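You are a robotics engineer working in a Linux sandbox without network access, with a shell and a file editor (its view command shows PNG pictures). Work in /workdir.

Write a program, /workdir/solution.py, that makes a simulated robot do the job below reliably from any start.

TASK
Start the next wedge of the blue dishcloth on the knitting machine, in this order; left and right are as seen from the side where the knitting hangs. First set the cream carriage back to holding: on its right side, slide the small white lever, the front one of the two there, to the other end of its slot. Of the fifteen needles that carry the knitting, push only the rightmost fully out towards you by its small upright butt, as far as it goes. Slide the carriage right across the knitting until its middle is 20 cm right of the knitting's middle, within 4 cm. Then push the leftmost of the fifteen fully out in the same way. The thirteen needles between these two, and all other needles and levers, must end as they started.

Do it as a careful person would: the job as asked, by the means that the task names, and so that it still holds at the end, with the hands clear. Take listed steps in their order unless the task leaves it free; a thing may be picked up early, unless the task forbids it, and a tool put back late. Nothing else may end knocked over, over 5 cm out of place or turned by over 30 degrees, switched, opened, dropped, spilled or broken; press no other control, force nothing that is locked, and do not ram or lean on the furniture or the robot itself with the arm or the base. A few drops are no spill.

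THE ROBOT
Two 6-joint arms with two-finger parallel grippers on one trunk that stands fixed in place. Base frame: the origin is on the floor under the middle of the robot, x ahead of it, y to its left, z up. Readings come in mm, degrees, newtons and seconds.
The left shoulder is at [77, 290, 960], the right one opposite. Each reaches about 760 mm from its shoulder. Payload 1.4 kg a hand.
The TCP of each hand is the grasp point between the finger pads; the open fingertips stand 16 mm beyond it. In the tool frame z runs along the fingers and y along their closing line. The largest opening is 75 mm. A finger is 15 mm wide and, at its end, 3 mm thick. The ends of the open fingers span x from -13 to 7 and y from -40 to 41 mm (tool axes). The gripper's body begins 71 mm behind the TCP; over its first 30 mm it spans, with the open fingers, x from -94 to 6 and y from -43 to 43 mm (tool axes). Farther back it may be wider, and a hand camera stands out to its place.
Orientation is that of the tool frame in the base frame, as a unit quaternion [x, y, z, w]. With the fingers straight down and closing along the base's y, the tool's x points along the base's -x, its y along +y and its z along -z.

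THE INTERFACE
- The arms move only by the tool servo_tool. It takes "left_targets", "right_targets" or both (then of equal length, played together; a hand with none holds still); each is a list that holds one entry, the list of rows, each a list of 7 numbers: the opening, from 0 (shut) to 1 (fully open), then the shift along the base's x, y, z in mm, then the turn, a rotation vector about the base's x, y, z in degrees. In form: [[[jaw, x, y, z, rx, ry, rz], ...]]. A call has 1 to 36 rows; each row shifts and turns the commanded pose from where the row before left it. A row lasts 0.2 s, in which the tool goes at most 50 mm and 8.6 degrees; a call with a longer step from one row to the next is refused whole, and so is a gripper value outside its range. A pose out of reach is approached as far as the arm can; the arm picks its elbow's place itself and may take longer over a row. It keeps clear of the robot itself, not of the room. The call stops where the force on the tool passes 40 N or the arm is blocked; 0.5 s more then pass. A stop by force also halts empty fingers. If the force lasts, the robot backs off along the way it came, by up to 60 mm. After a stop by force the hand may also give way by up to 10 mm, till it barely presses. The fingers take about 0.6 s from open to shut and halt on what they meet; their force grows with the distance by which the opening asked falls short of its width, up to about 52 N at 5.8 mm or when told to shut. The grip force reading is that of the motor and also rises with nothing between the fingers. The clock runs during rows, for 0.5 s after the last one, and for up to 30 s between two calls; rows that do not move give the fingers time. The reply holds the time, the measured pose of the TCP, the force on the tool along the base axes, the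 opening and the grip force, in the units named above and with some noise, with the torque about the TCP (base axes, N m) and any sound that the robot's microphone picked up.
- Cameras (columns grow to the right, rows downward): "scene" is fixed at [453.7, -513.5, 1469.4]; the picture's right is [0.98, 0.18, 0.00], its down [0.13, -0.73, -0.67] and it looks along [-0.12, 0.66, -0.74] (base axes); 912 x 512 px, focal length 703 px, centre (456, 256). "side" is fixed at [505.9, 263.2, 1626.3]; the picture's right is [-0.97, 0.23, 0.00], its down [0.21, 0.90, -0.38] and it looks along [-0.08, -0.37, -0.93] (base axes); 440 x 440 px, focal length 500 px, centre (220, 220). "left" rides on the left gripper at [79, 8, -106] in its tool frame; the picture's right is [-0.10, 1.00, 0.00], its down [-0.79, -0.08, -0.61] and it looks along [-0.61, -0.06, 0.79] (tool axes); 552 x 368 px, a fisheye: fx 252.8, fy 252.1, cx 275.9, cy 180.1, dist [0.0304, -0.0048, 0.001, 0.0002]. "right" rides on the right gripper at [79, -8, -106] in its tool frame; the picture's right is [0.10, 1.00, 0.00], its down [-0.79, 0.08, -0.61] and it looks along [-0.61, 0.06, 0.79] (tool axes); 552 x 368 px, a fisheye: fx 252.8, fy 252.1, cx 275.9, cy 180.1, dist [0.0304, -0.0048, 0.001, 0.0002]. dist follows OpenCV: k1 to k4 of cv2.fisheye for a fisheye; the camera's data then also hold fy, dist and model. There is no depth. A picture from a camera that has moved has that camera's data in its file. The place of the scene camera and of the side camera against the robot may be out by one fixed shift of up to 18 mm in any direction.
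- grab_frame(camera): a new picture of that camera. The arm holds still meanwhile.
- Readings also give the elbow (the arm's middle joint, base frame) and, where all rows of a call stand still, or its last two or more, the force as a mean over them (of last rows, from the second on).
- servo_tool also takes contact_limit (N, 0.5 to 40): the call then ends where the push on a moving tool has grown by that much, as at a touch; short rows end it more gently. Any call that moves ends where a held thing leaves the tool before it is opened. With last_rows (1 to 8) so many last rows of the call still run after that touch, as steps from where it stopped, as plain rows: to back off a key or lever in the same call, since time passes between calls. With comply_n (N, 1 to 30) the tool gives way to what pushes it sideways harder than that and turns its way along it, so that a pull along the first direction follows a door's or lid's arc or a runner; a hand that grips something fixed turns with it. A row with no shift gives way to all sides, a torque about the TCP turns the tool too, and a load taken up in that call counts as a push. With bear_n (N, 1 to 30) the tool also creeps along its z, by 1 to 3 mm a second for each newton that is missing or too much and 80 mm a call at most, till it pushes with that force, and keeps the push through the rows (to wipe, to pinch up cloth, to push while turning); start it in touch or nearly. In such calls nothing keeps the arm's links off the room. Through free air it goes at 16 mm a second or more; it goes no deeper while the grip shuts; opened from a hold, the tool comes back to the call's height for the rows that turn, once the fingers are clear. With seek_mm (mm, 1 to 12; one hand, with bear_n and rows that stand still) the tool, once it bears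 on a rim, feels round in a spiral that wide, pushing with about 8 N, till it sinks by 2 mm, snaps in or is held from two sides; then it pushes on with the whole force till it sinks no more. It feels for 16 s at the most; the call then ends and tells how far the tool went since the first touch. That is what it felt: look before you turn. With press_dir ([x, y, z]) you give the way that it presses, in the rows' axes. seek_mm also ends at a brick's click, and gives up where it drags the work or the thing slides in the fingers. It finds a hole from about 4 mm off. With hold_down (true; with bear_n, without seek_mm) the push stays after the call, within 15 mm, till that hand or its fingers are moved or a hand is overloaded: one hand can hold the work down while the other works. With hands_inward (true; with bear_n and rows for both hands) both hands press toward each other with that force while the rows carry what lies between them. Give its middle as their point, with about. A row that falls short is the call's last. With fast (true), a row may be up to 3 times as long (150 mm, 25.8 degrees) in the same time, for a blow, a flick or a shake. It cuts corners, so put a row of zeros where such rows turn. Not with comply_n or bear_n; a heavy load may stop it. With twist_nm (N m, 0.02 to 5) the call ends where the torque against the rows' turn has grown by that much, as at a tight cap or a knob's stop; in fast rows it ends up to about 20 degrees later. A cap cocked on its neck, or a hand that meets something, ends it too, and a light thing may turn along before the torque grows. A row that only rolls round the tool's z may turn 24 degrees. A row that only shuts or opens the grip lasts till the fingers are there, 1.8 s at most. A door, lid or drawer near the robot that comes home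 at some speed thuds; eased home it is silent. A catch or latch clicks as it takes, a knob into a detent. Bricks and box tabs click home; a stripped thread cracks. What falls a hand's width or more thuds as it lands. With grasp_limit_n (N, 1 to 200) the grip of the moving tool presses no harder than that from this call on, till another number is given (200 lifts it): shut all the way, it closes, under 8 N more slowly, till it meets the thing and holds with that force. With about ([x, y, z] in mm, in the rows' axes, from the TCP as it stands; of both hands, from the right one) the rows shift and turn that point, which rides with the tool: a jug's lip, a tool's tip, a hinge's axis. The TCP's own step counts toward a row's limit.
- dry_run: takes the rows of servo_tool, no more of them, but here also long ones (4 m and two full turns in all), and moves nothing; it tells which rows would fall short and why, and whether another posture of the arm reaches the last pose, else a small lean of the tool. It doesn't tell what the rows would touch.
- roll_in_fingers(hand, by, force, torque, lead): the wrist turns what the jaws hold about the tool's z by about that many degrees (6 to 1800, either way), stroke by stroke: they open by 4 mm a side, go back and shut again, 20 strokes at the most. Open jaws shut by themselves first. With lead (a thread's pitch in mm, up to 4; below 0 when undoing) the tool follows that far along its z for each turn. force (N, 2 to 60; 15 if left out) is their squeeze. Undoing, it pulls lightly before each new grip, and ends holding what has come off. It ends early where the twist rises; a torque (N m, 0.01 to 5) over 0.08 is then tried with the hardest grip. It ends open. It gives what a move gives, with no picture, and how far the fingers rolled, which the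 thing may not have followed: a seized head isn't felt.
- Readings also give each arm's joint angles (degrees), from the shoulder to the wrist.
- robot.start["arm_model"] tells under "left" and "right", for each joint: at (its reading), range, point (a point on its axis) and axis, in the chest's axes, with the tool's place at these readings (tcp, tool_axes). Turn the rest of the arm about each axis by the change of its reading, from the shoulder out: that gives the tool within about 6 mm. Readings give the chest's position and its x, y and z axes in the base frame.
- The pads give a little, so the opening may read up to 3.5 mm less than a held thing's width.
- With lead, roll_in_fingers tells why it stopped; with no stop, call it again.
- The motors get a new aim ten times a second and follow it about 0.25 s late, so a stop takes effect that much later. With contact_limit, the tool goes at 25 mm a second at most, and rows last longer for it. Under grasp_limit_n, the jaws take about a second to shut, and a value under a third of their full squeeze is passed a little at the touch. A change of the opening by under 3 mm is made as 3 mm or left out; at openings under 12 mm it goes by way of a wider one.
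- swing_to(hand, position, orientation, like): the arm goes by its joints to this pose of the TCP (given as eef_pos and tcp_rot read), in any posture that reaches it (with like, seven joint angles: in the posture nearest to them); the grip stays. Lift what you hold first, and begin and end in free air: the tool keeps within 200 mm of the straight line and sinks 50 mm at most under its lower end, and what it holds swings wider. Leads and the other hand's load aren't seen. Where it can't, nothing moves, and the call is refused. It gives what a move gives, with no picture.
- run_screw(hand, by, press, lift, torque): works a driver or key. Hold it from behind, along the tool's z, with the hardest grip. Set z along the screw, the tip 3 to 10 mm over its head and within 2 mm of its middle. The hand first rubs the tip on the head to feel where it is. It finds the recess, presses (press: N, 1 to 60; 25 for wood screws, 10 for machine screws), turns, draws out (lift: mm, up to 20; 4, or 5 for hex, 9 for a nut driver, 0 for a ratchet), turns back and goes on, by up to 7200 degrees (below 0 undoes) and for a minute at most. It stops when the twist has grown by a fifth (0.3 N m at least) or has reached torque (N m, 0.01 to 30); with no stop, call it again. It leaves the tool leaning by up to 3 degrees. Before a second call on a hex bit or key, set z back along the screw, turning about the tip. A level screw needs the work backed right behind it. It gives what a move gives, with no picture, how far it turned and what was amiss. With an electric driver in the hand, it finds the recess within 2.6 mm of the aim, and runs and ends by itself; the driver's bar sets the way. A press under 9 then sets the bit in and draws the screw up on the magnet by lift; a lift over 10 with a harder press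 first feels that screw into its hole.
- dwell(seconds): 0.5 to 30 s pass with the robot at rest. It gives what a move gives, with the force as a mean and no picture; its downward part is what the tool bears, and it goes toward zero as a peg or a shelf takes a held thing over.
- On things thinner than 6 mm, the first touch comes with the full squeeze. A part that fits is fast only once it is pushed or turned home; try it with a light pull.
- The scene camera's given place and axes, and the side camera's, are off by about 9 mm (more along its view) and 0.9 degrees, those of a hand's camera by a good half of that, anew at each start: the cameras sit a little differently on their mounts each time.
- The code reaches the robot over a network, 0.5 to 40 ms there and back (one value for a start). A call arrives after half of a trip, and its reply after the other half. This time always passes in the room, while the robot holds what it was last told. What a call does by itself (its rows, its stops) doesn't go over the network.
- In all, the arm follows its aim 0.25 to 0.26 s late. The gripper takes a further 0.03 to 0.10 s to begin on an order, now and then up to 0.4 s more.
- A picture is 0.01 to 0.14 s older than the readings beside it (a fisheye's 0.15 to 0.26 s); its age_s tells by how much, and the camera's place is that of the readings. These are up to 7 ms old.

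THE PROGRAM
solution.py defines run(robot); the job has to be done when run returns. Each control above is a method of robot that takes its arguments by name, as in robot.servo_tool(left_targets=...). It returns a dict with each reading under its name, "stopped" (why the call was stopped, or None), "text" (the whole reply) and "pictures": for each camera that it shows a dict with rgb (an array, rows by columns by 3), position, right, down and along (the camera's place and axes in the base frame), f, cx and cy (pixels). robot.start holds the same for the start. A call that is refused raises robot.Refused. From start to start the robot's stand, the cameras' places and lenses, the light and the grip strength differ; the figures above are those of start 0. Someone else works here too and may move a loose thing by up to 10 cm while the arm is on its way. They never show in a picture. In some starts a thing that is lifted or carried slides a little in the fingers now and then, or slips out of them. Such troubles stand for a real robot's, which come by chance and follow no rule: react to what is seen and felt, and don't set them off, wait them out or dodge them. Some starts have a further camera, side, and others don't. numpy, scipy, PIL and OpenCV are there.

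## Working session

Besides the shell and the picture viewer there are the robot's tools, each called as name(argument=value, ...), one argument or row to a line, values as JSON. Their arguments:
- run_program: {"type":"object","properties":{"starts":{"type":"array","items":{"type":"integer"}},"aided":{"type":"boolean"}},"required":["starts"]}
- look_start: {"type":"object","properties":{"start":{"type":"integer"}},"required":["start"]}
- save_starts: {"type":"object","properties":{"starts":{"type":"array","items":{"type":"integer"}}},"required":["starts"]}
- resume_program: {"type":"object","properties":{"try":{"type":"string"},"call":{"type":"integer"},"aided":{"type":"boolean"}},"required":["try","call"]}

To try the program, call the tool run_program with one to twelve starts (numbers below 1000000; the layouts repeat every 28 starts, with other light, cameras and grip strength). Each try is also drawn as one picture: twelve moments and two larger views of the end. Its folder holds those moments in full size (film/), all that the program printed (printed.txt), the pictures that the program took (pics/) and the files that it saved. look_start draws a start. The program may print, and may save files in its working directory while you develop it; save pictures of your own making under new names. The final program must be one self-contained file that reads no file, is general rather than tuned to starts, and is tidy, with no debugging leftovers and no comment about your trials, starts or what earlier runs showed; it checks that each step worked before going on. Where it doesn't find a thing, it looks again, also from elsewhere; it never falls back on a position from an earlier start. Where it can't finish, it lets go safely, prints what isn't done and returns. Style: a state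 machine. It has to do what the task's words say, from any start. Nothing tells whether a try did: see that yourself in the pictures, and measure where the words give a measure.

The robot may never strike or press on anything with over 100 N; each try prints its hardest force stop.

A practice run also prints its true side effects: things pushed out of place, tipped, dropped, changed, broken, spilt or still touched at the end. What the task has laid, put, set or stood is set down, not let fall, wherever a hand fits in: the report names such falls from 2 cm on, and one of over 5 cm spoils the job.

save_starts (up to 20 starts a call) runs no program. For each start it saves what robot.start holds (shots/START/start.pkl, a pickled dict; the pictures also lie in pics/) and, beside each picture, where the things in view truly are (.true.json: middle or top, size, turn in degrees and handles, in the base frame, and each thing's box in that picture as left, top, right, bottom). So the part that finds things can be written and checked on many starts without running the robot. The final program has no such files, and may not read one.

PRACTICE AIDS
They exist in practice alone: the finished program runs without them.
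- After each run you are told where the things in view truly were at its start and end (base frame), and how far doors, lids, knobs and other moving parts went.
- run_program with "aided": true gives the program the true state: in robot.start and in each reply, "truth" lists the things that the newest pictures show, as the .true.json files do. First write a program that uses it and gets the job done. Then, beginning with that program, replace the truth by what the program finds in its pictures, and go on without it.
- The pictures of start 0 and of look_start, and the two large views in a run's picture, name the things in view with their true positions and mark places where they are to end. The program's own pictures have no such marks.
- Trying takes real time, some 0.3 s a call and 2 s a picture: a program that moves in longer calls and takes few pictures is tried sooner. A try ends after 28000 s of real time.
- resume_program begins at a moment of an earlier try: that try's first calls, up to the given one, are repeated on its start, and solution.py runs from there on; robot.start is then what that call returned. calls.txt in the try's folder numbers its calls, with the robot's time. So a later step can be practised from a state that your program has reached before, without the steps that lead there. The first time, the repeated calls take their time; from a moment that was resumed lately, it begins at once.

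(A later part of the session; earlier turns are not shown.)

run_program(
  starts=[215304,337781,448193,559020,660457,771846,882375,993514,204668,315999,426132,537263],
)

```text
start 215304: the program ran to its end; ended at 173 s after 105 calls; force stops 0; side effects: none; picture: runs/034_start215304/film.png
truly, at the start (base frame, mm): right hold lever middle [574.0, 147.0, 805.0], slid to 13.0 (shut 0.0, open 13.0); first left needle middle [583.0, -47.0, 795.0], slid to 22.2 (shut 0.0, open 70.0); carriage middle [544.0, 226.0, 813.0], slid to -276.0 (shut -440.0, open 440.0); fifteenth left needle middle [583.0, 44.0, 795.0], slid to 22.5 (shut 0.0, open 70.0); knitting middle [507.0, -2.0, 756.0], its own corners [[499.0, 25.0, 718.0], [508.0, -53.0, 745.0], [508.0, -50.0, 781.0], [508.0, 46.0, 781.0]], 20% lying open; cast-on comb middle [506.0, -30.0, 720.0], turned -90.0 degrees; second left needle middle [583.0, -40.0, 795.0], slid to 22.2 (shut 0.0, open 70.0); third left needle middle [583.0, -34.0, 795.0], slid to 22.2 (shut 0.0, open 70.0); fourth left needle middle [583.0, -27.0, 795.0], slid to 22.2 (shut 0.0, open 70.0); fifth left needle middle [583.0, -21.0, 795.0], slid to 22.2 (shut 0.0, open 70.0); sixth left needle middle [583.0, -14.0, 795.0], slid to 22.2 (shut 0.0, open 70.0); seventh left needle middle [583.0, -8.0, 795.0], slid to 22.2 (shut 0.0, open 70.0); eighth left needle middle [583.0, -1.0, 795.0], slid to 22.2 (shut 0.0, open 70.0); ninth left needle middle [583.0, 5.0, 795.0], slid to 22.2 (shut 0.0, open 70.0); tenth left needle middle [583.0, 12.0, 795.0], slid to 22.2 (shut 0.0, open 70.0); eleventh left needle middle [583.0, 18.0, 795.0], slid to 22.2 (shut 0.0, open 70.0)
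truly, at the end (base frame, mm): right hold lever middle [587.0, -260.0, 805.0], slid to 0.0 (shut 0.0, open 13.0); first left needle middle [536.0, -47.0, 795.0], slid to 69.4 (shut 0.0, open 70.0); carriage middle [544.0, -182.0, 813.0], slid to 131.7 (shut -440.0, open 440.0); fifteenth left needle middle [536.0, 44.0, 795.0], slid to 69.5 (shut 0.0, open 70.0); fifteenth left needle latch middle [471.0, 44.0, 790.0], turned to 16.3 degrees (shut 14.0, open 172.0); tenth left needle latch middle [518.0, 12.0, 790.0], turned to 17.1 degrees (shut 14.0, open 172.0); ninth left needle latch middle [518.0, 5.0, 790.0], turned to 16.4 degrees (shut 14.0, open 172.0); eighth left needle latch middle [518.0, -1.0, 790.0], turned to 17.2 degrees (shut 14.0, open 172.0); seventh left needle latch middle [518.0, -8.0, 790.0], turned to 17.1 degrees (shut 14.0, open 172.0); sixth left needle latch middle [518.0, -14.0, 790.0], turned to 14.7 degrees (shut 14.0, open 172.0); fifth left needle latch middle [518.0, -21.0, 790.0], turned to 16.4 degrees (shut 14.0, open 172.0); first left needle latch middle [480.0, -47.0, 790.0], turned to 169.5 degrees (shut 14.0, open 172.0); fourth left needle latch middle [518.0, -27.0, 790.0], turned to 16.4 degrees (shut 14.0, open 172.0); knitting middle [507.0, -2.0, 756.0], its own corners [[499.0, 25.0, 718.0], [508.0, -53.0, 745.0], [508.0, -50.0, 781.0], [508.0, 46.0, 781.0]], 20% lying open; third left needle latch middle [518.0, -34.0, 790.0], turned to 16.9 degrees (shut 14.0, open 172.0); fourteenth left needle middle [583.0, 38.0, 795.0], slid to 22.2 (shut 0.0, open 70.0)
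truly, parts that move: right hold lever slides from 0 (shut) to 13 (open) mm: 13 at the start, -0 to 13 on the way, 0 at the end; first left needle slides from 0 (shut) to 70 (open) mm: 22.2 at the start, 22.2 to 69.5 on the way, 69.4 at the end; carriage slides from -440 (shut) to 440 (open) mm: -276 at the start, -276.4 to 131.7 on the way, 131.7 at the end; fifteenth left needle slides from 0 (shut) to 70 (open) mm: 22.5 at the start, 22.2 to 69.5 on the way, 69.5 at the end; second left needle slides from 0 (shut) to 70 (open) mm: 22.2 at the start, 22.1 to 22.2 on the way, 22.1 at the end; third left needle slides from 0 (shut) to 70 (open) mm: 22.2 at the start, 22.1 to 22.2 on the way, 22.1 at the end; fourth left needle slides from 0 (shut) to 70 (open) mm: 22.2 at the start, 22.2 to 22.2 on the way, 22.2 at the end; fifth left needle slides from 0 (shut) to 70 (open) mm: 22.2 at the start, 22.2 to 22.2 on the way, 22.2 at the end
The next wedge is started.

start 337781: the program ran to its end; ended at 168 s after 103 calls; force stops 0; side effects: none; picture: runs/034_start337781/film.png
truly, at the start (base frame, mm): right hold lever middle [524.0, 147.0, 805.0], slid to 13.0 (shut 0.0, open 13.0); first left needle middle [533.0, -47.0, 795.0], slid to 22.2 (shut 0.0, open 70.0); carriage middle [494.0, 226.0, 813.0], slid to -276.0 (shut -440.0, open 440.0); fifteenth left needle middle [533.0, 44.0, 795.0], slid to 22.5 (shut 0.0, open 70.0); stitch dial middle [501.0, 226.0, 834.0], turned to 120.0 degrees (shut 0.0, open 240.0); carriage handle middle [537.0, 226.0, 861.0], turned to 0.0 degrees (shut 0.0, open 80.0); right slip lever middle [563.0, 127.0, 816.0], slid to 0.0 (shut 0.0, open 13.0); twenty-eighth left needle middle [556.0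, 129.0, 795.0], slid to 0.0 (shut 0.0, open 70.0); twenty-seventh left needle middle [556.0, 122.0, 795.0], slid to 0.0 (shut 0.0, open 70.0); twenty-sixth left needle middle [556.0, 116.0, 795.0], slid to 0.0 (shut 0.0, open 70.0); twenty-fifth left needle middle [556.0, 109.0, 795.0], slid to 0.0 (shut 0.0, open 70.0); twenty-fourth left needle middle [556.0, 103.0, 795.0], slid to 0.0 (shut 0.0, open 70.0); twenty-third left needle middle [556.0, 96.0, 795.0], slid to 0.0 (shut 0.0, open 70.0); twenty-second left needle middle [556.0, 90.0, 795.0], slid to 0.0 (shut 0.0, open 70.0); twenty-first left needle middle [556.0, 83.0, 795.0], slid to 0.0 (shut 0.0, open 70.0); twentieth left needle middle [556.0, 77.0, 795.0], slid to 0.0 (shut 0.0, open 70.0)
truly, at the end (base frame, mm): right hold lever middle [537.0, -256.0, 805.0], slid to 0.0 (shut 0.0, open 13.0); first left needle middle [486.0, -47.0, 795.0], slid to 69.5 (shut 0.0, open 70.0); carriage middle [494.0, -177.0, 813.0], slid to 126.9 (shut -440.0, open 440.0); fifteenth left needle middle [486.0, 44.0, 795.0], slid to 69.2 (shut 0.0, open 70.0); fifteenth left needle latch middle [421.0, 44.0, 790.0], turned to 16.3 degrees (shut 14.0, open 172.0); tenth left needle latch middle [468.0, 12.0, 790.0], turned to 17.0 degrees (shut 14.0, open 172.0); ninth left needle latch middle [468.0, 5.0, 790.0], turned to 16.4 degrees (shut 14.0, open 172.0); eighth left needle latch middle [468.0, -1.0, 790.0], turned to 17.1 degrees (shut 14.0, open 172.0); seventh left needle latch middle [468.0, -8.0, 790.0], turned to 16.9 degrees (shut 14.0, open 172.0); sixth left needle latch middle [468.0, -14.0, 790.0], turned to 16.3 degrees (shut 14.0, open 172.0); fifth left needle latch middle [468.0, -21.0, 790.0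], turned to 16.4 degrees (shut 14.0, open 172.0); first left needle latch middle [430.0, -47.0, 790.0], turned to 169.5 degrees (shut 14.0, open 172.0); fourth left needle latch middle [468.0, -27.0, 790.0], turned to 16.4 degrees (shut 14.0, open 172.0); third left needle latch middle [468.0, -34.0, 790.0], turned to 16.9 degrees (shut 14.0, open 172.0); knitting middle [457.0, -2.0, 756.0], its own corners [[449.0, 25.0, 718.0], [458.0, -53.0, 745.0], [458.0, -50.0, 781.0], [458.0, 46.0, 781.0]], 20% lying open; second left needle latch middle [468.0, -40.0, 790.0], turned to 17.1 degrees (shut 14.0, open 172.0)
truly, parts that move: right hold lever slides from 0 (shut) to 13 (open) mm: 13 at the start, -0 to 13 on the way, 0 at the end; first left needle slides from 0 (shut) to 70 (open) mm: 22.2 at the start, 22.2 to 69.5 on the way, 69.5 at the end; carriage slides from -440 (shut) to 440 (open) mm: -276 at the start, -276.1 to 126.9 on the way, 126.9 at the end; fifteenth left needle slides from 0 (shut) to 70 (open) mm: 22.5 at the start, 22.1 to 69.5 on the way, 69.2 at the end; stitch dial turns from 0 (shut) to 240 (open) degrees: 120 at the start, 120 to 120 on the way, 120 at the end; carriage handle turns from 0 (shut) to 80 (open) degrees: 0 at the start, 0 to 0 on the way, 0 at the end; right slip lever slides from 0 (shut) to 13 (open) mm: 0 at the start, 0 to 0 on the way, 0 at the end; twenty-eighth left needle slides from 0 (shut) to 70 (open) mm: 0 at the start, 0 to 0 on the way, 0 at the end
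The next wedge is started.

start 448193: the program ran to its end; ended at 170 s after 104 calls; force stops 0; side effects: none; picture: runs/034_start448193/film.png
truly, at the start (base frame, mm): right hold lever middle [524.0, 147.0, 805.0], slid to 13.0 (shut 0.0, open 13.0); first left needle middle [533.0, -47.0, 795.0], slid to 22.2 (shut 0.0, open 70.0); carriage middle [494.0, 226.0, 813.0], slid to -276.0 (shut -440.0, open 440.0); fifteenth left needle middle [533.0, 44.0, 795.0], slid to 22.5 (shut 0.0, open 70.0); stitch dial middle [501.0, 226.0, 834.0], turned to 120.0 degrees (shut 0.0, open 240.0); carriage handle middle [537.0, 226.0, 861.0], turned to 0.0 degrees (shut 0.0, open 80.0); left hold lever middle [537.0, 304.0, 805.0], slid to 0.0 (shut 0.0, open 13.0); right slip lever middle [563.0, 127.0, 816.0], slid to 0.0 (shut 0.0, open 13.0); knitting middle [457.0, -2.0, 756.0], its own corners [[449.0, 25.0, 718.0], [458.0, -53.0, 745.0], [458.0, -50.0, 781.0], [458.0, 46.0, 781.0]], 20% lying open; twenty-eighth left needle middle [556.0, 129.0, 795.0], slid to 0.0 (shut 0.0, open 70.0); twenty-seventh left needle middle [556.0, 122.0, 795.0], slid to 0.0 (shut 0.0, open 70.0); twenty-sixth left needle middle [556.0, 116.0, 795.0], slid to 0.0 (shut 0.0, open 70.0); twenty-fifth left needle middle [556.0, 109.0, 795.0], slid to 0.0 (shut 0.0, open 70.0); second left needle middle [533.0, -40.0, 795.0], slid to 22.2 (shut 0.0, open 70.0); twenty-fourth left needle middle [556.0, 103.0, 795.0], slid to 0.0 (shut 0.0, open 70.0); third left needle middle [533.0, -34.0, 795.0], slid to 22.2 (shut 0.0, open 70.0)
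truly, at the end (base frame, mm): right hold lever middle [537.0, -266.0, 805.0], slid to 0.0 (shut 0.0, open 13.0); first left needle middle [486.0, -47.0, 795.0], slid to 69.3 (shut 0.0, open 70.0); carriage middle [494.0, -187.0, 813.0], slid to 137.3 (shut -440.0, open 440.0); fifteenth left needle middle [486.0, 44.0, 795.0], slid to 69.5 (shut 0.0, open 70.0); fifteenth left needle latch middle [421.0, 44.0, 790.0], turned to 16.3 degrees (shut 14.0, open 172.0); twelfth left needle latch middle [468.0, 25.0, 790.0], turned to 16.4 degrees (shut 14.0, open 172.0); tenth left needle latch middle [468.0, 12.0, 790.0], turned to 16.9 degrees (shut 14.0, open 172.0); ninth left needle latch middle [468.0, 5.0, 790.0], turned to 16.4 degrees (shut 14.0, open 172.0); eighth left needle latch middle [468.0, -1.0, 790.0], turned to 17.2 degrees (shut 14.0, open 172.0); seventh left needle latch middle [468.0, -8.0, 790.0], turned to 17.1 degrees (shut 14.0, open 172.0); sixth left needle latch middle [468.0, -14.0, 790.0], turned to 14.6 degrees (shut 14.0, open 172.0); fifth left needle latch middle [468.0, -21.0, 790.0], turned to 16.4 degrees (shut 14.0, open 172.0); first left needle latch middle [430.0, -47.0, 790.0], turned to 169.5 degrees (shut 14.0, open 172.0); fourth left needle latch middle [468.0, -27.0, 790.0], turned to 16.4 degrees (shut 14.0, open 172.0); fourteenth left needle middle [533.0, 38.0, 795.0], slid to 22.2 (shut 0.0, open 70.0); third left needle latch middle [468.0, -34.0, 790.0], turned to 16.9 degrees (shut 14.0, open 172.0)
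truly, parts that move: right hold lever slides from 0 (shut) to 13 (open) mm: 13 at the start, -0 to 13 on the way, 0 at the end; first left needle slides from 0 (shut) to 70 (open) mm: 22.2 at the start, 22.2 to 69.5 on the way, 69.3 at the end; carriage slides from -440 (shut) to 440 (open) mm: -276 at the start, -276.1 to 137.3 on the way, 137.3 at the end; fifteenth left needle slides from 0 (shut) to 70 (open) mm: 22.5 at the start, 22.1 to 69.5 on the way, 69.5 at the end; stitch dial turns from 0 (shut) to 240 (open) degrees: 120 at the start, 120 to 120 on the way, 120 at the end; carriage handle turns from 0 (shut) to 80 (open) degrees: 0 at the start, 0 to 0 on the way, 0 at the end; left hold lever slides from 0 (shut) to 13 (open) mm: 0 at the start, 0 to 0 on the way, 0 at the end; right slip lever slides from 0 (shut) to 13 (open) mm: 0 at the start, 0 to 0 on the way, 0 at the end
The next wedge is started.

start 559020: the program ran to its end; ended at 168 s after 102 calls; force stops 0; side effects: none; picture: runs/034_start559020/film.png
truly, at the start (base frame, mm): right hold lever middle [574.0, 147.0, 805.0], slid to 13.0 (shut 0.0, open 13.0); carriage middle [544.0, 226.0, 813.0], slid to -276.0 (shut -440.0, open 440.0); knitting middle [507.0, -2.0, 756.0], its own corners [[499.0, 25.0, 718.0], [508.0, -53.0, 745.0], [508.0, -50.0, 781.0], [508.0, 46.0, 781.0]], 20% lying open; cast-on comb middle [506.0, -30.0, 720.0], turned -90.0 degrees; left hold lever middle [587.0, 304.0, 805.0], slid to 0.0 (shut 0.0, open 13.0); stitch dial middle [551.0, 226.0, 834.0], turned to 120.0 degrees (shut 0.0, open 240.0); yarn over the mast middle [631.0, 35.0, 1200.0]; carriage handle middle [587.0, 226.0, 861.0], turned to 0.0 degrees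 (shut 0.0, open 80.0)
truly, at the end (base frame, mm): right hold lever middle [587.0, -269.0, 805.0], slid to 0.0 (shut 0.0, open 13.0); first left needle middle [536.0, -47.0, 795.0], slid to 69.5 (shut 0.0, open 70.0); carriage middle [544.0, -190.0, 813.0], slid to 139.9 (shut -440.0, open 440.0); fifteenth left needle middle [536.0, 44.0, 795.0], slid to 69.4 (shut 0.0, open 70.0); fifteenth left needle latch middle [471.0, 44.0, 790.0], turned to 16.3 degrees (shut 14.0, open 172.0); twelfth left needle latch middle [518.0, 25.0, 790.0], turned to 16.4 degrees (shut 14.0, open 172.0); eleventh left needle latch middle [518.0, 18.0, 790.0], turned to 17.0 degrees (shut 14.0, open 172.0); tenth left needle latch middle [518.0, 12.0, 790.0], turned to 17.0 degrees (shut 14.0, open 172.0); ninth left needle latch middle [518.0, 5.0, 790.0], turned to 16.4 degrees (shut 14.0, open 172.0); eighth left needle latch middle [518.0, -1.0, 790.0], turned to 14.6 degrees (shut 14.0, open 172.0); seventh left needle latch middle [518.0, -8.0, 790.0], turned to 17.0 degrees (shut 14.0, open 172.0); sixth left needle latch middle [518.0, -14.0, 790.0], turned to 14.7 degrees (shut 14.0, open 172.0); fifth left needle latch middle [518.0, -21.0, 790.0], turned to 16.4 degrees (shut 14.0, open 172.0); first left needle latch middle [480.0, -47.0, 790.0], turned to 169.6 degrees (shut 14.0, open 172.0); fourth left needle latch middle [518.0, -27.0, 790.0], turned to 16.4 degrees (shut 14.0, open 172.0); twenty-seventh left needle middle [606.0, 122.0, 795.0], slid to 0.0 (shut 0.0, open 70.0)
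truly, parts that move: right hold lever slides from 0 (shut) to 13 (open) mm: 13 at the start, -0 to 13 on the way, 0 at the end; carriage slides from -440 (shut) to 440 (open) mm: -276 at the start, -276.1 to 139.9 on the way, 139.9 at the end; left hold lever slides from 0 (shut) to 13 (open) mm: 0 at the start, 0 to 0 on the way, 0 at the end; stitch dial turns from 0 (shut) to 240 (open) degrees: 120 at the start, 120 to 120 on the way, 120 at the end; carriage handle turns from 0 (shut) to 80 (open) degrees: 0 at the start, 0 to 0 on the way, 0 at the end; hundreds knob turns from 0 (shut) to 360 (open) degrees: 0 at the start, 0 to 0 on the way, 0 at the end; tens knob turns from 0 (shut) to 360 (open) degrees: 72 at the start, 72 to 72 on the way, 72 at the end; units knob turns from 0 (shut) to 360 (open) degrees: 324 at the start, 324 to 324 on the way, 324 at the end
The next wedge is started.

start 660457: the program ran to its end; ended at 155 s after 94 calls; force stops 0; side effects: none; picture: runs/034_start660457/film.png
truly, at the start (base frame, mm): right hold lever middle [524.0, 147.0, 805.0], slid to 13.0 (shut 0.0, open 13.0); first left needle middle [533.0, -47.0, 795.0], slid to 22.2 (shut 0.0, open 70.0); carriage middle [494.0, 226.0, 813.0], slid to -276.0 (shut -440.0, open 440.0); knitting middle [457.0, -2.0, 756.0], its own corners [[449.0, 25.0, 718.0], [458.0, -53.0, 745.0], [458.0, -50.0, 781.0], [458.0, 46.0, 781.0]], 20% lying open; twelfth right needle middle [556.0, -125.0, 795.0], slid to 0.0 (shut 0.0, open 70.0); eleventh right needle middle [556.0, -118.0, 795.0], slid to 0.0 (shut 0.0, open 70.0); thirteenth right needle middle [556.0, -131.0, 795.0], slid to 0.0 (shut 0.0, open 70.0); tenth right needle middle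 [556.0, -112.0, 795.0], slid to 0.0 (shut 0.0, open 70.0); fourteenth right needle middle [556.0, -138.0, 795.0], slid to 0.0 (shut 0.0, open 70.0); ninth right needle middle [556.0, -105.0, 795.0], slid to 0.0 (shut 0.0, open 70.0); fifteenth right needle middle [556.0, -144.0, 795.0], slid to 0.0 (shut 0.0, open 70.0); eighth right needle middle [556.0, -99.0, 795.0], slid to 0.0 (shut 0.0, open 70.0); sixteenth right needle middle [556.0, -151.0, 795.0], slid to 0.0 (shut 0.0, open 70.0); seventh right needle middle [556.0, -92.0, 795.0], slid to 0.0 (shut 0.0, open 70.0); seventeenth right needle middle [556.0, -157.0, 795.0], slid to 0.0 (shut 0.0, open 70.0); sixth right needle middle [556.0, -86.0, 795.0], slid to 0.0 (shut 0.0, open 70.0)
truly, at the end (base frame, mm): right hold lever middle [537.0, -270.0, 805.0], slid to 0.0 (shut 0.0, open 13.0); first left needle middle [486.0, -47.0, 795.0], slid to 69.5 (shut 0.0, open 70.0); carriage middle [494.0, -192.0, 813.0], slid to 141.4 (shut -440.0, open 440.0); fifteenth left needle middle [486.0, 44.0, 795.0], slid to 69.3 (shut 0.0, open 70.0); fifteenth left needle latch middle [421.0, 44.0, 790.0], turned to 16.2 degrees (shut 14.0, open 172.0); eleventh left needle latch middle [468.0, 18.0, 790.0], turned to 17.0 degrees (shut 14.0, open 172.0); tenth left needle latch middle [468.0, 12.0, 790.0], turned to 17.0 degrees (shut 14.0, open 172.0); ninth left needle latch middle [468.0, 5.0, 790.0], turned to 16.4 degrees (shut 14.0, open 172.0); eighth left needle latch middle [468.0, -1.0, 790.0], turned to 17.0 degrees (shut 14.0, open 172.0); seventh left needle latch middle [468.0, -8.0, 790.0], turned to 17.0 degrees (shut 14.0, open 172.0); sixth left needle latch middle [468.0, -14.0, 790.0], turned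 to 16.4 degrees (shut 14.0, open 172.0); fifth left needle latch middle [468.0, -21.0, 790.0], turned to 16.4 degrees (shut 14.0, open 172.0); first left needle latch middle [430.0, -47.0, 790.0], turned to 169.5 degrees (shut 14.0, open 172.0); fourth left needle latch middle [468.0, -27.0, 790.0], turned to 16.4 degrees (shut 14.0, open 172.0); twenty-eighth left needle middle [556.0, 129.0, 795.0], slid to 0.0 (shut 0.0, open 70.0); knitting middle [457.0, -2.0, 756.0], its own corners [[449.0, 25.0, 718.0], [458.0, -53.0, 745.0], [458.0, -50.0, 781.0], [458.0, 46.0, 781.0]], 20% lying open
truly, parts that move: right hold lever slides from 0 (shut) to 13 (open) mm: 13 at the start, -0 to 13 on the way, 0 at the end; first left needle slides from 0 (shut) to 70 (open) mm: 22.2 at the start, 22.2 to 69.5 on the way, 69.5 at the end; carriage slides from -440 (shut) to 440 (open) mm: -276 at the start, -276.1 to 141.4 on the way, 141.4 at the end; twelfth right needle slides from 0 (shut) to 70 (open) mm: 0 at the start, 0 to 0 on the way, 0 at the end; eleventh right needle slides from 0 (shut) to 70 (open) mm: 0 at the start, 0 to 0 on the way, 0 at the end; thirteenth right needle slides from 0 (shut) to 70 (open) mm: 0 at the start, 0 to 0 on the way, 0 at the end; tenth right needle slides from 0 (shut) to 70 (open) mm: 0 at the start, 0 to 0 on the way, 0 at the end; fourteenth right needle slides from 0 (shut) to 70 (open) mm: 0 at the start, 0 to 0 on the way, 0 at the end
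The next wedge is started.

start 771846: the program ran to its end; ended at 166 s after 102 calls; force stops 0; side effects: none; picture: runs/034_start771846/film.png
truly, at the start (base frame, mm): right hold lever middle [524.0, 197.0, 805.0], slid to 13.0 (shut 0.0, open 13.0); first left needle middle [533.0, 3.0, 795.0], slid to 22.2 (shut 0.0, open 70.0); carriage middle [494.0, 276.0, 813.0], slid to -276.0 (shut -440.0, open 440.0); seventeenth right needle middle [556.0, -107.0, 795.0], slid to 0.0 (shut 0.0, open 70.0); sixteenth right needle middle [556.0, -101.0, 795.0], slid to 0.0 (shut 0.0, open 70.0); eighteenth right needle middle [556.0, -114.0, 795.0], slid to 0.0 (shut 0.0, open 70.0); fifteenth right needle middle [556.0, -94.0, 795.0], slid to 0.0 (shut 0.0, open 70.0); nineteenth right needle middle [556.0, -120.0, 795.0], slid to 0.0 (shut 0.0, open 70.0); fourteenth right needle middle [556.0, -88.0, 795.0], slid to 0.0 (shut 0.0, open 70.0); thirteenth right needle middle [556.0, -81.0, 795.0], slid to 0.0 (shut 0.0, open 70.0); twelfth right needle middle [556.0, -75.0, 795.0], slid to 0.0 (shut 0.0, open 70.0); eleventh right needle middle [556.0, -68.0, 795.0], slid to 0.0 (shut 0.0, open 70.0); knitting middle [457.0, 48.0, 756.0], its own corners [[449.0, 75.0, 718.0], [458.0, -3.0, 745.0], [458.0, 0.0, 781.0], [458.0, 96.0, 781.0]], 20% lying open; tenth right needle middle [556.0, -62.0, 795.0], slid to 0.0 (shut 0.0, open 70.0); ninth right needle middle [556.0, -55.0, 795.0], slid to 0.0 (shut 0.0, open 70.0); eighth right needle middle [556.0, -49.0, 795.0], slid to 0.0 (shut 0.0, open 70.0)
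truly, at the end (base frame, mm): right hold lever middle [537.0, -211.0, 805.0], slid to 0.0 (shut 0.0, open 13.0); first left needle middle [486.0, 3.0, 795.0], slid to 69.5 (shut 0.0, open 70.0); carriage middle [494.0, -132.0, 813.0], slid to 132.1 (shut -440.0, open 440.0); fifteenth left needle middle [486.0, 94.0, 795.0], slid to 69.5 (shut 0.0, open 70.0); fifteenth left needle latch middle [421.0, 94.0, 790.0], turned to 16.3 degrees (shut 14.0, open 172.0); thirteenth left needle latch middle [468.0, 81.0, 790.0], turned to 16.4 degrees (shut 14.0, open 172.0); twelfth left needle latch middle [468.0, 75.0, 790.0], turned to 16.4 degrees (shut 14.0, open 172.0); eleventh left needle latch middle [468.0, 68.0, 790.0], turned to 17.0 degrees (shut 14.0, open 172.0); tenth left needle latch middle [468.0, 62.0, 790.0], turned to 16.9 degrees (shut 14.0, open 172.0); ninth left needle latch middle [468.0, 55.0, 790.0], turned to 16.4 degrees (shut 14.0, open 172.0); eighth left needle latch middle [468.0, 49.0, 790.0], turned to 17.1 degrees (shut 14.0, open 172.0); seventh left needle latch middle [468.0, 42.0, 790.0], turned to 17.0 degrees (shut 14.0, open 172.0); sixth left needle latch middle [468.0, 36.0, 790.0], turned to 16.4 degrees (shut 14.0, open 172.0); fifth left needle latch middle [468.0, 29.0, 790.0], turned to 16.3 degrees (shut 14.0, open 172.0); first left needle latch middle [430.0, 3.0, 790.0], turned to 169.5 degrees (shut 14.0, open 172.0); fourth left needle latch middle [468.0, 23.0, 790.0], turned to 16.4 degrees (shut 14.0, open 172.0)
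truly, parts that move: right hold lever slides from 0 (shut) to 13 (open) mm: 13 at the start, -0 to 13 on the way, 0 at the end; first left needle slides from 0 (shut) to 70 (open) mm: 22.2 at the start, 22.2 to 69.5 on the way, 69.5 at the end; carriage slides from -440 (shut) to 440 (open) mm: -276 at the start, -276.2 to 132.1 on the way, 132.1 at the end; seventeenth right needle slides from 0 (shut) to 70 (open) mm: 0 at the start, 0 to 0 on the way, 0 at the end; sixteenth right needle slides from 0 (shut) to 70 (open) mm: 0 at the start, 0 to 0 on the way, 0 at the end; eighteenth right needle slides from 0 (shut) to 70 (open) mm: 0 at the start, 0 to 0 on the way, 0 at the end; fifteenth right needle slides from 0 (shut) to 70 (open) mm: 0 at the start, 0 to 0 on the way, 0 at the end; nineteenth right needle slides from 0 (shut) to 70 (open) mm: 0 at the start, 0 to 0 on the way, 0 at the end
The next wedge is started.

start 882375: the program ran to its end; ended at 167 s after 104 calls; force stops 0; side effects: none; picture: runs/034_start882375/film.png
truly, at the start (base frame, mm): right hold lever middle [524.0, 147.0, 805.0], slid to 13.0 (shut 0.0, open 13.0); first left needle middle [533.0, -47.0, 795.0], slid to 22.2 (shut 0.0, open 70.0); carriage middle [494.0, 226.0, 813.0], slid to -276.0 (shut -440.0, open 440.0); fifteenth left needle middle [533.0, 44.0, 795.0], slid to 22.5 (shut 0.0, open 70.0); knitting middle [457.0, -2.0, 756.0], its own corners [[449.0, 25.0, 718.0], [458.0, -53.0, 745.0], [458.0, -50.0, 781.0], [458.0, 46.0, 781.0]], 20% lying open; stitch dial middle [501.0, 226.0, 834.0], turned to 120.0 degrees (shut 0.0, open 240.0); second left needle middle [533.0, -40.0, 795.0], slid to 22.2 (shut 0.0, open 70.0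); third left needle middle [533.0, -34.0, 795.0], slid to 22.2 (shut 0.0, open 70.0); fourth left needle middle [533.0, -27.0, 795.0], slid to 22.2 (shut 0.0, open 70.0); fifth left needle middle [533.0, -21.0, 795.0], slid to 22.2 (shut 0.0, open 70.0); carriage handle middle [537.0, 226.0, 861.0], turned to 0.0 degrees (shut 0.0, open 80.0); eleventh right needle middle [556.0, -118.0, 795.0], slid to 0.0 (shut 0.0, open 70.0); tenth right needle middle [556.0, -112.0, 795.0], slid to 0.0 (shut 0.0, open 70.0); twelfth right needle middle [556.0, -125.0, 795.0], slid to 0.0 (shut 0.0, open 70.0); ninth right needle middle [556.0, -105.0, 795.0], slid to 0.0 (shut 0.0, open 70.0); sixth left needle middle [533.0, -14.0, 795.0], slid to 22.2 (shut 0.0, open 70.0)
truly, at the end (base frame, mm): right hold lever middle [537.0, -264.0, 805.0], slid to 0.0 (shut 0.0, open 13.0); first left needle middle [487.0, -47.0, 795.0], slid to 69.0 (shut 0.0, open 70.0); carriage middle [494.0, -185.0, 813.0], slid to 135.0 (shut -440.0, open 440.0); fifteenth left needle middle [486.0, 44.0, 795.0], slid to 69.5 (shut 0.0, open 70.0); fifteenth left needle latch middle [421.0, 44.0, 790.0], turned to 16.3 degrees (shut 14.0, open 172.0); tenth left needle latch middle [468.0, 12.0, 790.0], turned to 17.1 degrees (shut 14.0, open 172.0); ninth left needle latch middle [468.0, 5.0, 790.0], turned to 16.4 degrees (shut 14.0, open 172.0); eighth left needle latch middle [468.0, -1.0, 790.0], turned to 17.0 degrees (shut 14.0, open 172.0); seventh left needle latch middle [468.0, -8.0, 790.0], turned to 17.0 degrees (shut 14.0, open 172.0); sixth left needle latch middle [468.0, -14.0, 790.0], turned to 14.7 degrees (shut 14.0, open 172.0); fifth left needle latch middle [468.0, -21.0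, 790.0], turned to 16.3 degrees (shut 14.0, open 172.0); fourth left needle latch middle [468.0, -27.0, 790.0], turned to 16.3 degrees (shut 14.0, open 172.0); third left needle latch middle [468.0, -34.0, 790.0], turned to 16.9 degrees (shut 14.0, open 172.0); knitting middle [457.0, -2.0, 756.0], its own corners [[449.0, 25.0, 718.0], [458.0, -53.0, 745.0], [458.0, -50.0, 781.0], [458.0, 46.0, 781.0]], 20% lying open; second left needle latch middle [468.0, -40.0, 790.0], turned to 17.0 degrees (shut 14.0, open 172.0); fourteenth left needle middle [533.0, 38.0, 795.0], slid to 22.2 (shut 0.0, open 70.0)
truly, parts that move: right hold lever slides from 0 (shut) to 13 (open) mm: 13 at the start, -0 to 13 on the way, 0 at the end; first left needle slides from 0 (shut) to 70 (open) mm: 22.2 at the start, 22.2 to 69.5 on the way, 69 at the end; carriage slides from -440 (shut) to 440 (open) mm: -276 at the start, -276.2 to 135 on the way, 135 at the end; fifteenth left needle slides from 0 (shut) to 70 (open) mm: 22.5 at the start, 22.1 to 69.5 on the way, 69.5 at the end; stitch dial turns from 0 (shut) to 240 (open) degrees: 120 at the start, 120 to 120 on the way, 120 at the end; second left needle slides from 0 (shut) to 70 (open) mm: 22.2 at the start, 22.2 to 22.2 on the way, 22.2 at the end; third left needle slides from 0 (shut) to 70 (open) mm: 22.2 at the start, 22.1 to 22.2 on the way, 22.1 at the end; fourth left needle slides from 0 (shut) to 70 (open) mm: 22.2 at the start, 22.1 to 22.2 on the way, 22.1 at the end
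The next wedge is started.

start 993514: the program ran to its end; ended at 155 s after 93 calls; force stops 0; side effects: none; picture: runs/034_start993514/film.png
truly, at the start (base frame, mm): right hold lever middle [524.0, 197.0, 805.0], slid to 13.0 (shut 0.0, open 13.0); carriage middle [494.0, 276.0, 813.0], slid to -276.0 (shut -440.0, open 440.0); knitting middle [457.0, 48.0, 756.0], its own corners [[449.0, 75.0, 718.0], [458.0, -3.0, 745.0], [458.0, 0.0, 781.0], [458.0, 96.0, 781.0]], 20% lying open; cast-on comb middle [456.0, 20.0, 720.0], turned -90.0 degrees; thirteenth right needle middle [556.0, -81.0, 795.0], slid to 0.0 (shut 0.0, open 70.0); seventeenth right needle middle [556.0, -107.0, 795.0], slid to 0.0 (shut 0.0, open 70.0); nineteenth right needle middle [556.0, -120.0, 795.0], slid to 0.0 (shut 0.0, open 70.0); twentieth right needle middle [556.0, -127.0, 795.0], slid to 0.0 (shut 0.0, open 70.0); twenty-first right needle middle [556.0, -133.0, 795.0], slid to 0.0 (shut 0.0, open 70.0); twenty-second right needle middle [556.0, -140.0, 795.0], slid to 0.0 (shut 0.0, open 70.0); twenty-third right needle middle [556.0, -146.0, 795.0], slid to 0.0 (shut 0.0, open 70.0); twenty-fourth right needle middle [556.0, -153.0, 795.0], slid to 0.0 (shut 0.0, open 70.0); twenty-fifth right needle middle [556.0, -159.0, 795.0], slid to 0.0 (shut 0.0, open 70.0); twenty-sixth right needle middle [556.0, -166.0, 795.0], slid to 0.0 (shut 0.0, open 70.0); twenty-seventh right needle middle [556.0, -172.0, 795.0], slid to 0.0 (shut 0.0, open 70.0); twenty-eighth right needle middle [556.0, -179.0, 795.0], slid to 0.0 (shut 0.0, open 70.0)
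truly, at the end (base frame, mm): right hold lever middle [537.0, -214.0, 805.0], slid to 0.0 (shut 0.0, open 13.0); first left needle middle [486.0, 3.0, 795.0], slid to 69.5 (shut 0.0, open 70.0); carriage middle [494.0, -136.0, 813.0], slid to 135.6 (shut -440.0, open 440.0); fifteenth left needle middle [486.0, 94.0, 795.0], slid to 69.5 (shut 0.0, open 70.0); fifteenth left needle latch middle [421.0, 94.0, 790.0], turned to 16.3 degrees (shut 14.0, open 172.0); eighth left needle latch middle [468.0, 49.0, 790.0], turned to 17.1 degrees (shut 14.0, open 172.0); seventh left needle latch middle [468.0, 42.0, 790.0], turned to 17.0 degrees (shut 14.0, open 172.0); sixth left needle latch middle [468.0, 36.0, 790.0], turned to 17.1 degrees (shut 14.0, open 172.0); fifth left needle latch middle [468.0, 29.0, 790.0], turned to 16.3 degrees (shut 14.0, open 172.0); first left needle latch middle [430.0, 3.0, 790.0], turned to 169.5 degrees (shut 14.0, open 172.0); fourth left needle latch middle [468.0, 23.0, 790.0], turned to 16.4 degrees (shut 14.0, open 172.0); third left needle latch middle [468.0, 16.0, 790.0], turned to 16.9 degrees (shut 14.0, open 172.0); knitting middle [457.0, 48.0, 756.0], its own corners [[449.0, 75.0, 718.0], [458.0, -3.0, 745.0], [458.0, 0.0, 781.0], [458.0, 96.0, 781.0]], 20% lying open; fourteenth left needle middle [533.0, 88.0, 795.0], slid to 22.2 (shut 0.0, open 70.0); second left needle latch middle [468.0, 10.0, 790.0], turned to 17.0 degrees (shut 14.0, open 172.0); thirteenth left needle middle [533.0, 81.0, 795.0], slid to 22.2 (shut 0.0, open 70.0)
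truly, parts that move: right hold lever slides from 0 (shut) to 13 (open) mm: 13 at the start, -0 to 13 on the way, 0 at the end; carriage slides from -440 (shut) to 440 (open) mm: -276 at the start, -276.1 to 135.6 on the way, 135.6 at the end; thirteenth right needle slides from 0 (shut) to 70 (open) mm: 0 at the start, 0 to 0 on the way, 0 at the end; seventeenth right needle slides from 0 (shut) to 70 (open) mm: 0 at the start, 0 to 0 on the way, 0 at the end; nineteenth right needle slides from 0 (shut) to 70 (open) mm: 0 at the start, 0 to 0 on the way, 0 at the end; twentieth right needle slides from 0 (shut) to 70 (open) mm: 0 at the start, 0 to 0 on the way, 0 at the end; twenty-first right needle slides from 0 (shut) to 70 (open) mm: 0 at the start, 0 to 0 on the way, 0 at the end; twenty-second right needle slides from 0 (shut) to 70 (open) mm: 0 at the start, 0 to 0 on the way, 0 at the end
The next wedge is started.

start 204668: the program ran to its end; ended at 162 s after 103 calls; force stops 0; side effects: none; picture: runs/034_start204668/film.png
truly, at the start (base frame, mm): right hold lever middle [524.0, 197.0, 805.0], slid to 13.0 (shut 0.0, open 13.0); carriage middle [494.0, 276.0, 813.0], slid to -276.0 (shut -440.0, open 440.0); knitting middle [457.0, 48.0, 756.0], its own corners [[449.0, 75.0, 718.0], [458.0, -3.0, 745.0], [458.0, 0.0, 781.0], [458.0, 96.0, 781.0]], 20% lying open; cast-on comb middle [456.0, 20.0, 720.0], turned -90.0 degrees; eleventh right needle middle [556.0, -68.0, 795.0], slid to 0.0 (shut 0.0, open 70.0); comb's hanging weight middle [458.0, 15.0, 668.0], turned -99.0 degrees; left hold lever middle [537.0, 355.0, 805.0], slid to 0.0 (shut 0.0, open 13.0); stitch dial middle [501.0, 276.0, 834.0],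 turned to 120.0 degrees (shut 0.0, open 240.0); counter trip lever middle [626.0, -90.0, 813.0], turned to 0.0 degrees (shut 0.0, open 62.0); left slip lever middle [563.0, 375.0, 816.0], slid to 0.0 (shut 0.0, open 13.0); carriage handle middle [537.0, 276.0, 861.0], turned to 0.0 degrees (shut 0.0, open 80.0); right slip lever middle [563.0, 177.0, 816.0], slid to 0.0 (shut 0.0, open 13.0); yarn over the mast middle [581.0, 85.0, 1200.0]
truly, at the end (base frame, mm): right hold lever middle [537.0, -216.0, 805.0], slid to 0.0 (shut 0.0, open 13.0); first left needle middle [486.0, 3.0, 795.0], slid to 69.5 (shut 0.0, open 70.0); carriage middle [494.0, -138.0, 813.0], slid to 137.7 (shut -440.0, open 440.0); fifteenth left needle middle [486.0, 94.0, 795.0], slid to 69.5 (shut 0.0, open 70.0); fifteenth left needle latch middle [421.0, 94.0, 790.0], turned to 16.3 degrees (shut 14.0, open 172.0); eleventh left needle latch middle [468.0, 68.0, 790.0], turned to 17.0 degrees (shut 14.0, open 172.0); ninth left needle latch middle [468.0, 55.0, 790.0], turned to 16.4 degrees (shut 14.0, open 172.0); eighth left needle latch middle [468.0, 49.0, 790.0], turned to 17.0 degrees (shut 14.0, open 172.0); seventh left needle latch middle [468.0, 42.0, 790.0], turned to 17.0 degrees (shut 14.0, open 172.0); sixth left needle latch middle [468.0, 36.0, 790.0], turned to 14.6 degrees (shut 14.0, open 172.0); fifth left needle latch middle [468.0, 29.0, 790.0], turned to 16.3 degrees (shut 14.0, open 172.0); first left needle latch middle [430.0, 3.0, 790.0], turned to 169.5 degrees (shut 14.0, open 172.0); fourth left needle latch middle [468.0, 23.0, 790.0], turned to 16.3 degrees (shut 14.0, open 172.0); fourteenth left needle middle [533.0, 88.0, 795.0], slid to 22.1 (shut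 0.0, open 70.0); knitting middle [457.0, 48.0, 756.0], its own corners [[449.0, 75.0, 718.0], [458.0, -3.0, 745.0], [458.0, 0.0, 781.0], [458.0, 96.0, 781.0]], 20% lying open; third left needle latch middle [468.0, 16.0, 790.0], turned to 16.9 degrees (shut 14.0, open 172.0)
truly, parts that move: right hold lever slides from 0 (shut) to 13 (open) mm: 13 at the start, -0 to 13 on the way, 0 at the end; carriage slides from -440 (shut) to 440 (open) mm: -276 at the start, -276.1 to 137.7 on the way, 137.7 at the end; eleventh right needle slides from 0 (shut) to 70 (open) mm: 0 at the start, 0 to 0 on the way, 0 at the end; left hold lever slides from 0 (shut) to 13 (open) mm: 0 at the start, 0 to 0 on the way, 0 at the end; stitch dial turns from 0 (shut) to 240 (open) degrees: 120 at the start, 120 to 120 on the way, 120 at the end; counter trip lever turns from 0 (shut) to 62 (open) degrees: 0 at the start, 0 to 0 on the way, 0 at the end; left slip lever slides from 0 (shut) to 13 (open) mm: 0 at the start, 0 to 0 on the way, 0 at the end; carriage handle turns from 0 (shut) to 80 (open) degrees: 0 at the start, 0 to 0 on the way, 0 at the end
The next wedge is started.

start 315999: the program ran to its end; ended at 154 s after 93 calls; force stops 0; side effects: none; picture: runs/034_start315999/film.png
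truly, at the start (base frame, mm): right hold lever middle [524.0, 147.0, 805.0], slid to 13.0 (shut 0.0, open 13.0); first left needle middle [533.0, -47.0, 795.0], slid to 22.2 (shut 0.0, open 70.0); carriage middle [494.0, 226.0, 813.0], slid to -276.0 (shut -440.0, open 440.0); fifteenth left needle middle [533.0, 44.0, 795.0], slid to 22.5 (shut 0.0, open 70.0); stitch dial middle [501.0, 226.0, 834.0], turned to 120.0 degrees (shut 0.0, open 240.0); carriage handle middle [537.0, 226.0, 861.0], turned to 0.0 degrees (shut 0.0, open 80.0); left hold lever middle [537.0, 304.0, 805.0], slid to 0.0 (shut 0.0, open 13.0); right slip lever middle [563.0, 127.0, 816.0], slid to 0.0 (shut 0.0, open 13.0); knitting middle [457.0, -2.0, 756.0], its own corners [[449.0, 25.0, 718.0], [458.0, -53.0, 745.0], [458.0, -50.0, 781.0], [458.0, 46.0, 781.0]], 20% lying open; fourteenth left needle middle [533.0, 38.0, 795.0], slid to 22.2 (shut 0.0, open 70.0); thirteenth left needle middle [533.0, 31.0, 795.0], slid to 22.2 (shut 0.0, open 70.0); sixteenth left needle middle [556.0, 51.0, 795.0], slid to 0.0 (shut 0.0, open 70.0); twelfth left needle middle [533.0, 25.0, 795.0], slid to 22.2 (shut 0.0, open 70.0); eleventh left needle middle [533.0, 18.0, 795.0], slid to 22.2 (shut 0.0, open 70.0); tenth left needle middle [533.0, 12.0, 795.0], slid to 22.2 (shut 0.0, open 70.0); ninth left needle middle [533.0, 5.0, 795.0], slid to 22.2 (shut 0.0, open 70.0)
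truly, at the end (base frame, mm): right hold lever middle [537.0, -260.0, 805.0], slid to 0.0 (shut 0.0, open 13.0); first left needle middle [486.0, -47.0, 795.0], slid to 69.5 (shut 0.0, open 70.0); carriage middle [494.0, -181.0, 813.0], slid to 131.2 (shut -440.0, open 440.0); fifteenth left needle middle [486.0, 44.0, 795.0], slid to 69.5 (shut 0.0, open 70.0); fifteenth left needle latch middle [421.0, 44.0, 790.0], turned to 16.3 degrees (shut 14.0, open 172.0); twelfth left needle latch middle [468.0, 25.0, 790.0], turned to 16.4 degrees (shut 14.0, open 172.0); eleventh left needle latch middle [468.0, 18.0, 790.0], turned to 17.0 degrees (shut 14.0, open 172.0); tenth left needle latch middle [468.0, 12.0, 790.0], turned to 17.0 degrees (shut 14.0, open 172.0); ninth left needle latch middle [468.0, 5.0, 790.0], turned to 16.4 degrees (shut 14.0, open 172.0); eighth left needle latch middle [468.0, -1.0, 790.0], turned to 17.0 degrees (shut 14.0, open 172.0); seventh left needle latch middle [468.0, -8.0, 790.0], turned to 17.0 degrees (shut 14.0, open 172.0); sixth left needle latch middle [468.0, -14.0, 790.0], turned to 14.6 degrees (shut 14.0, open 172.0); fifth left needle latch middle [468.0, -21.0, 790.0], turned to 16.3 degrees (shut 14.0, open 172.0); first left needle latch middle [430.0, -47.0, 790.0], turned to 169.5 degrees (shut 14.0, open 172.0); fourth left needle latch middle [468.0, -27.0, 790.0], turned to 16.4 degrees (shut 14.0, open 172.0); knitting middle [457.0, -2.0, 756.0], its own corners [[449.0, 25.0, 718.0], [458.0, -53.0, 745.0], [458.0, -50.0, 781.0], [458.0, 46.0, 781.0]], 20% lying open
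truly, parts that move: right hold lever slides from 0 (shut) to 13 (open) mm: 13 at the start, -0 to 13 on the way, 0 at the end; first left needle slides from 0 (shut) to 70 (open) mm: 22.2 at the start, 22.2 to 69.5 on the way, 69.5 at the end; carriage slides from -440 (shut) to 440 (open) mm: -276 at the start, -276.1 to 131.2 on the way, 131.2 at the end; fifteenth left needle slides from 0 (shut) to 70 (open) mm: 22.5 at the start, 22.1 to 69.5 on the way, 69.5 at the end; stitch dial turns from 0 (shut) to 240 (open) degrees: 120 at the start, 120 to 120 on the way, 120 at the end; carriage handle turns from 0 (shut) to 80 (open) degrees: 0 at the start, 0 to 0 on the way, 0 at the end; left hold lever slides from 0 (shut) to 13 (open) mm: 0 at the start, 0 to 0 on the way, 0 at the end; right slip lever slides from 0 (shut) to 13 (open) mm: 0 at the start, 0 to 0 on the way, 0 at the end
The next wedge is started.

start 426132: the program ran to its end; ended at 159 s after 96 calls; force stops 0; side effects: none; picture: runs/034_start426132/film.png
truly, at the start (base frame, mm): right hold lever middle [574.0, 147.0, 805.0], slid to 13.0 (shut 0.0, open 13.0); first left needle middle [583.0, -47.0, 795.0], slid to 22.2 (shut 0.0, open 70.0); carriage middle [544.0, 226.0, 813.0], slid to -276.0 (shut -440.0, open 440.0); fifteenth left needle middle [583.0, 44.0, 795.0], slid to 22.5 (shut 0.0, open 70.0); stitch dial middle [551.0, 226.0, 834.0], turned to 120.0 degrees (shut 0.0, open 240.0); carriage handle middle [587.0, 226.0, 861.0], turned to 0.0 degrees (shut 0.0, open 80.0); knitting middle [507.0, -2.0, 756.0], its own corners [[499.0, 25.0, 718.0], [508.0, -53.0, 745.0], [508.0, -50.0, 781.0], [508.0, 46.0, 781.0]], 20% lying open;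 second left needle middle [583.0, -40.0, 795.0], slid to 22.2 (shut 0.0, open 70.0); third left needle middle [583.0, -34.0, 795.0], slid to 22.2 (shut 0.0, open 70.0); fifteenth right needle middle [606.0, -144.0, 795.0], slid to 0.0 (shut 0.0, open 70.0); fourteenth right needle middle [606.0, -138.0, 795.0], slid to 0.0 (shut 0.0, open 70.0); sixteenth right needle middle [606.0, -151.0, 795.0], slid to 0.0 (shut 0.0, open 70.0); thirteenth right needle middle [606.0, -131.0, 795.0], slid to 0.0 (shut 0.0, open 70.0); seventeenth right needle middle [606.0, -157.0, 795.0], slid to 0.0 (shut 0.0, open 70.0); twelfth right needle middle [606.0, -125.0, 795.0], slid to 0.0 (shut 0.0, open 70.0); eighteenth right needle middle [606.0, -164.0, 795.0], slid to 0.0 (shut 0.0, open 70.0)
truly, at the end (base frame, mm): right hold lever middle [587.0, -268.0, 805.0], slid to 0.0 (shut 0.0, open 13.0); first left needle middle [536.0, -47.0, 795.0], slid to 69.3 (shut 0.0, open 70.0); carriage middle [544.0, -189.0, 813.0], slid to 139.4 (shut -440.0, open 440.0); fifteenth left needle middle [536.0, 44.0, 795.0], slid to 69.4 (shut 0.0, open 70.0); fifteenth left needle latch middle [471.0, 44.0, 790.0], turned to 16.3 degrees (shut 14.0, open 172.0); twelfth left needle latch middle [518.0, 25.0, 790.0], turned to 16.4 degrees (shut 14.0, open 172.0); eleventh left needle latch middle [518.0, 18.0, 790.0], turned to 16.9 degrees (shut 14.0, open 172.0); tenth left needle latch middle [518.0, 12.0, 790.0], turned to 16.4 degrees (shut 14.0, open 172.0); ninth left needle latch middle [518.0, 5.0, 790.0], turned to 16.4 degrees (shut 14.0, open 172.0); eighth left needle latch middle [518.0, -1.0, 790.0], turned to 17.1 degrees (shut 14.0, open 172.0); seventh left needle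 latch middle [518.0, -8.0, 790.0], turned to 17.1 degrees (shut 14.0, open 172.0); sixth left needle latch middle [518.0, -14.0, 790.0], turned to 14.6 degrees (shut 14.0, open 172.0); fifth left needle latch middle [518.0, -21.0, 790.0], turned to 16.4 degrees (shut 14.0, open 172.0); first left needle latch middle [480.0, -47.0, 790.0], turned to 169.5 degrees (shut 14.0, open 172.0); fourth left needle latch middle [518.0, -27.0, 790.0], turned to 16.3 degrees (shut 14.0, open 172.0); knitting middle [507.0, -2.0, 756.0], its own corners [[499.0, 25.0, 718.0], [508.0, -53.0, 745.0], [508.0, -50.0, 781.0], [508.0, 46.0, 781.0]], 20% lying open
truly, parts that move: right hold lever slides from 0 (shut) to 13 (open) mm: 13 at the start, -0 to 13 on the way, 0 at the end; first left needle slides from 0 (shut) to 70 (open) mm: 22.2 at the start, 22.2 to 69.5 on the way, 69.3 at the end; carriage slides from -440 (shut) to 440 (open) mm: -276 at the start, -276.2 to 139.4 on the way, 139.4 at the end; fifteenth left needle slides from 0 (shut) to 70 (open) mm: 22.5 at the start, 22.1 to 69.5 on the way, 69.4 at the end; stitch dial turns from 0 (shut) to 240 (open) degrees: 120 at the start, 120 to 120 on the way, 120 at the end; carriage handle turns from 0 (shut) to 80 (open) degrees: 0 at the start, 0 to 0 on the way, 0 at the end; second left needle slides from 0 (shut) to 70 (open) mm: 22.2 at the start, 22.2 to 22.2 on the way, 22.2 at the end; third left needle slides from 0 (shut) to 70 (open) mm: 22.2 at the start, 22.1 to 22.2 on the way, 22.1 at the end
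The next wedge is started.

start 537263: the program ran to its end; ended at 152 s after 93 calls; force stops 0; side effects: none; picture: runs/034_start537263/film.png
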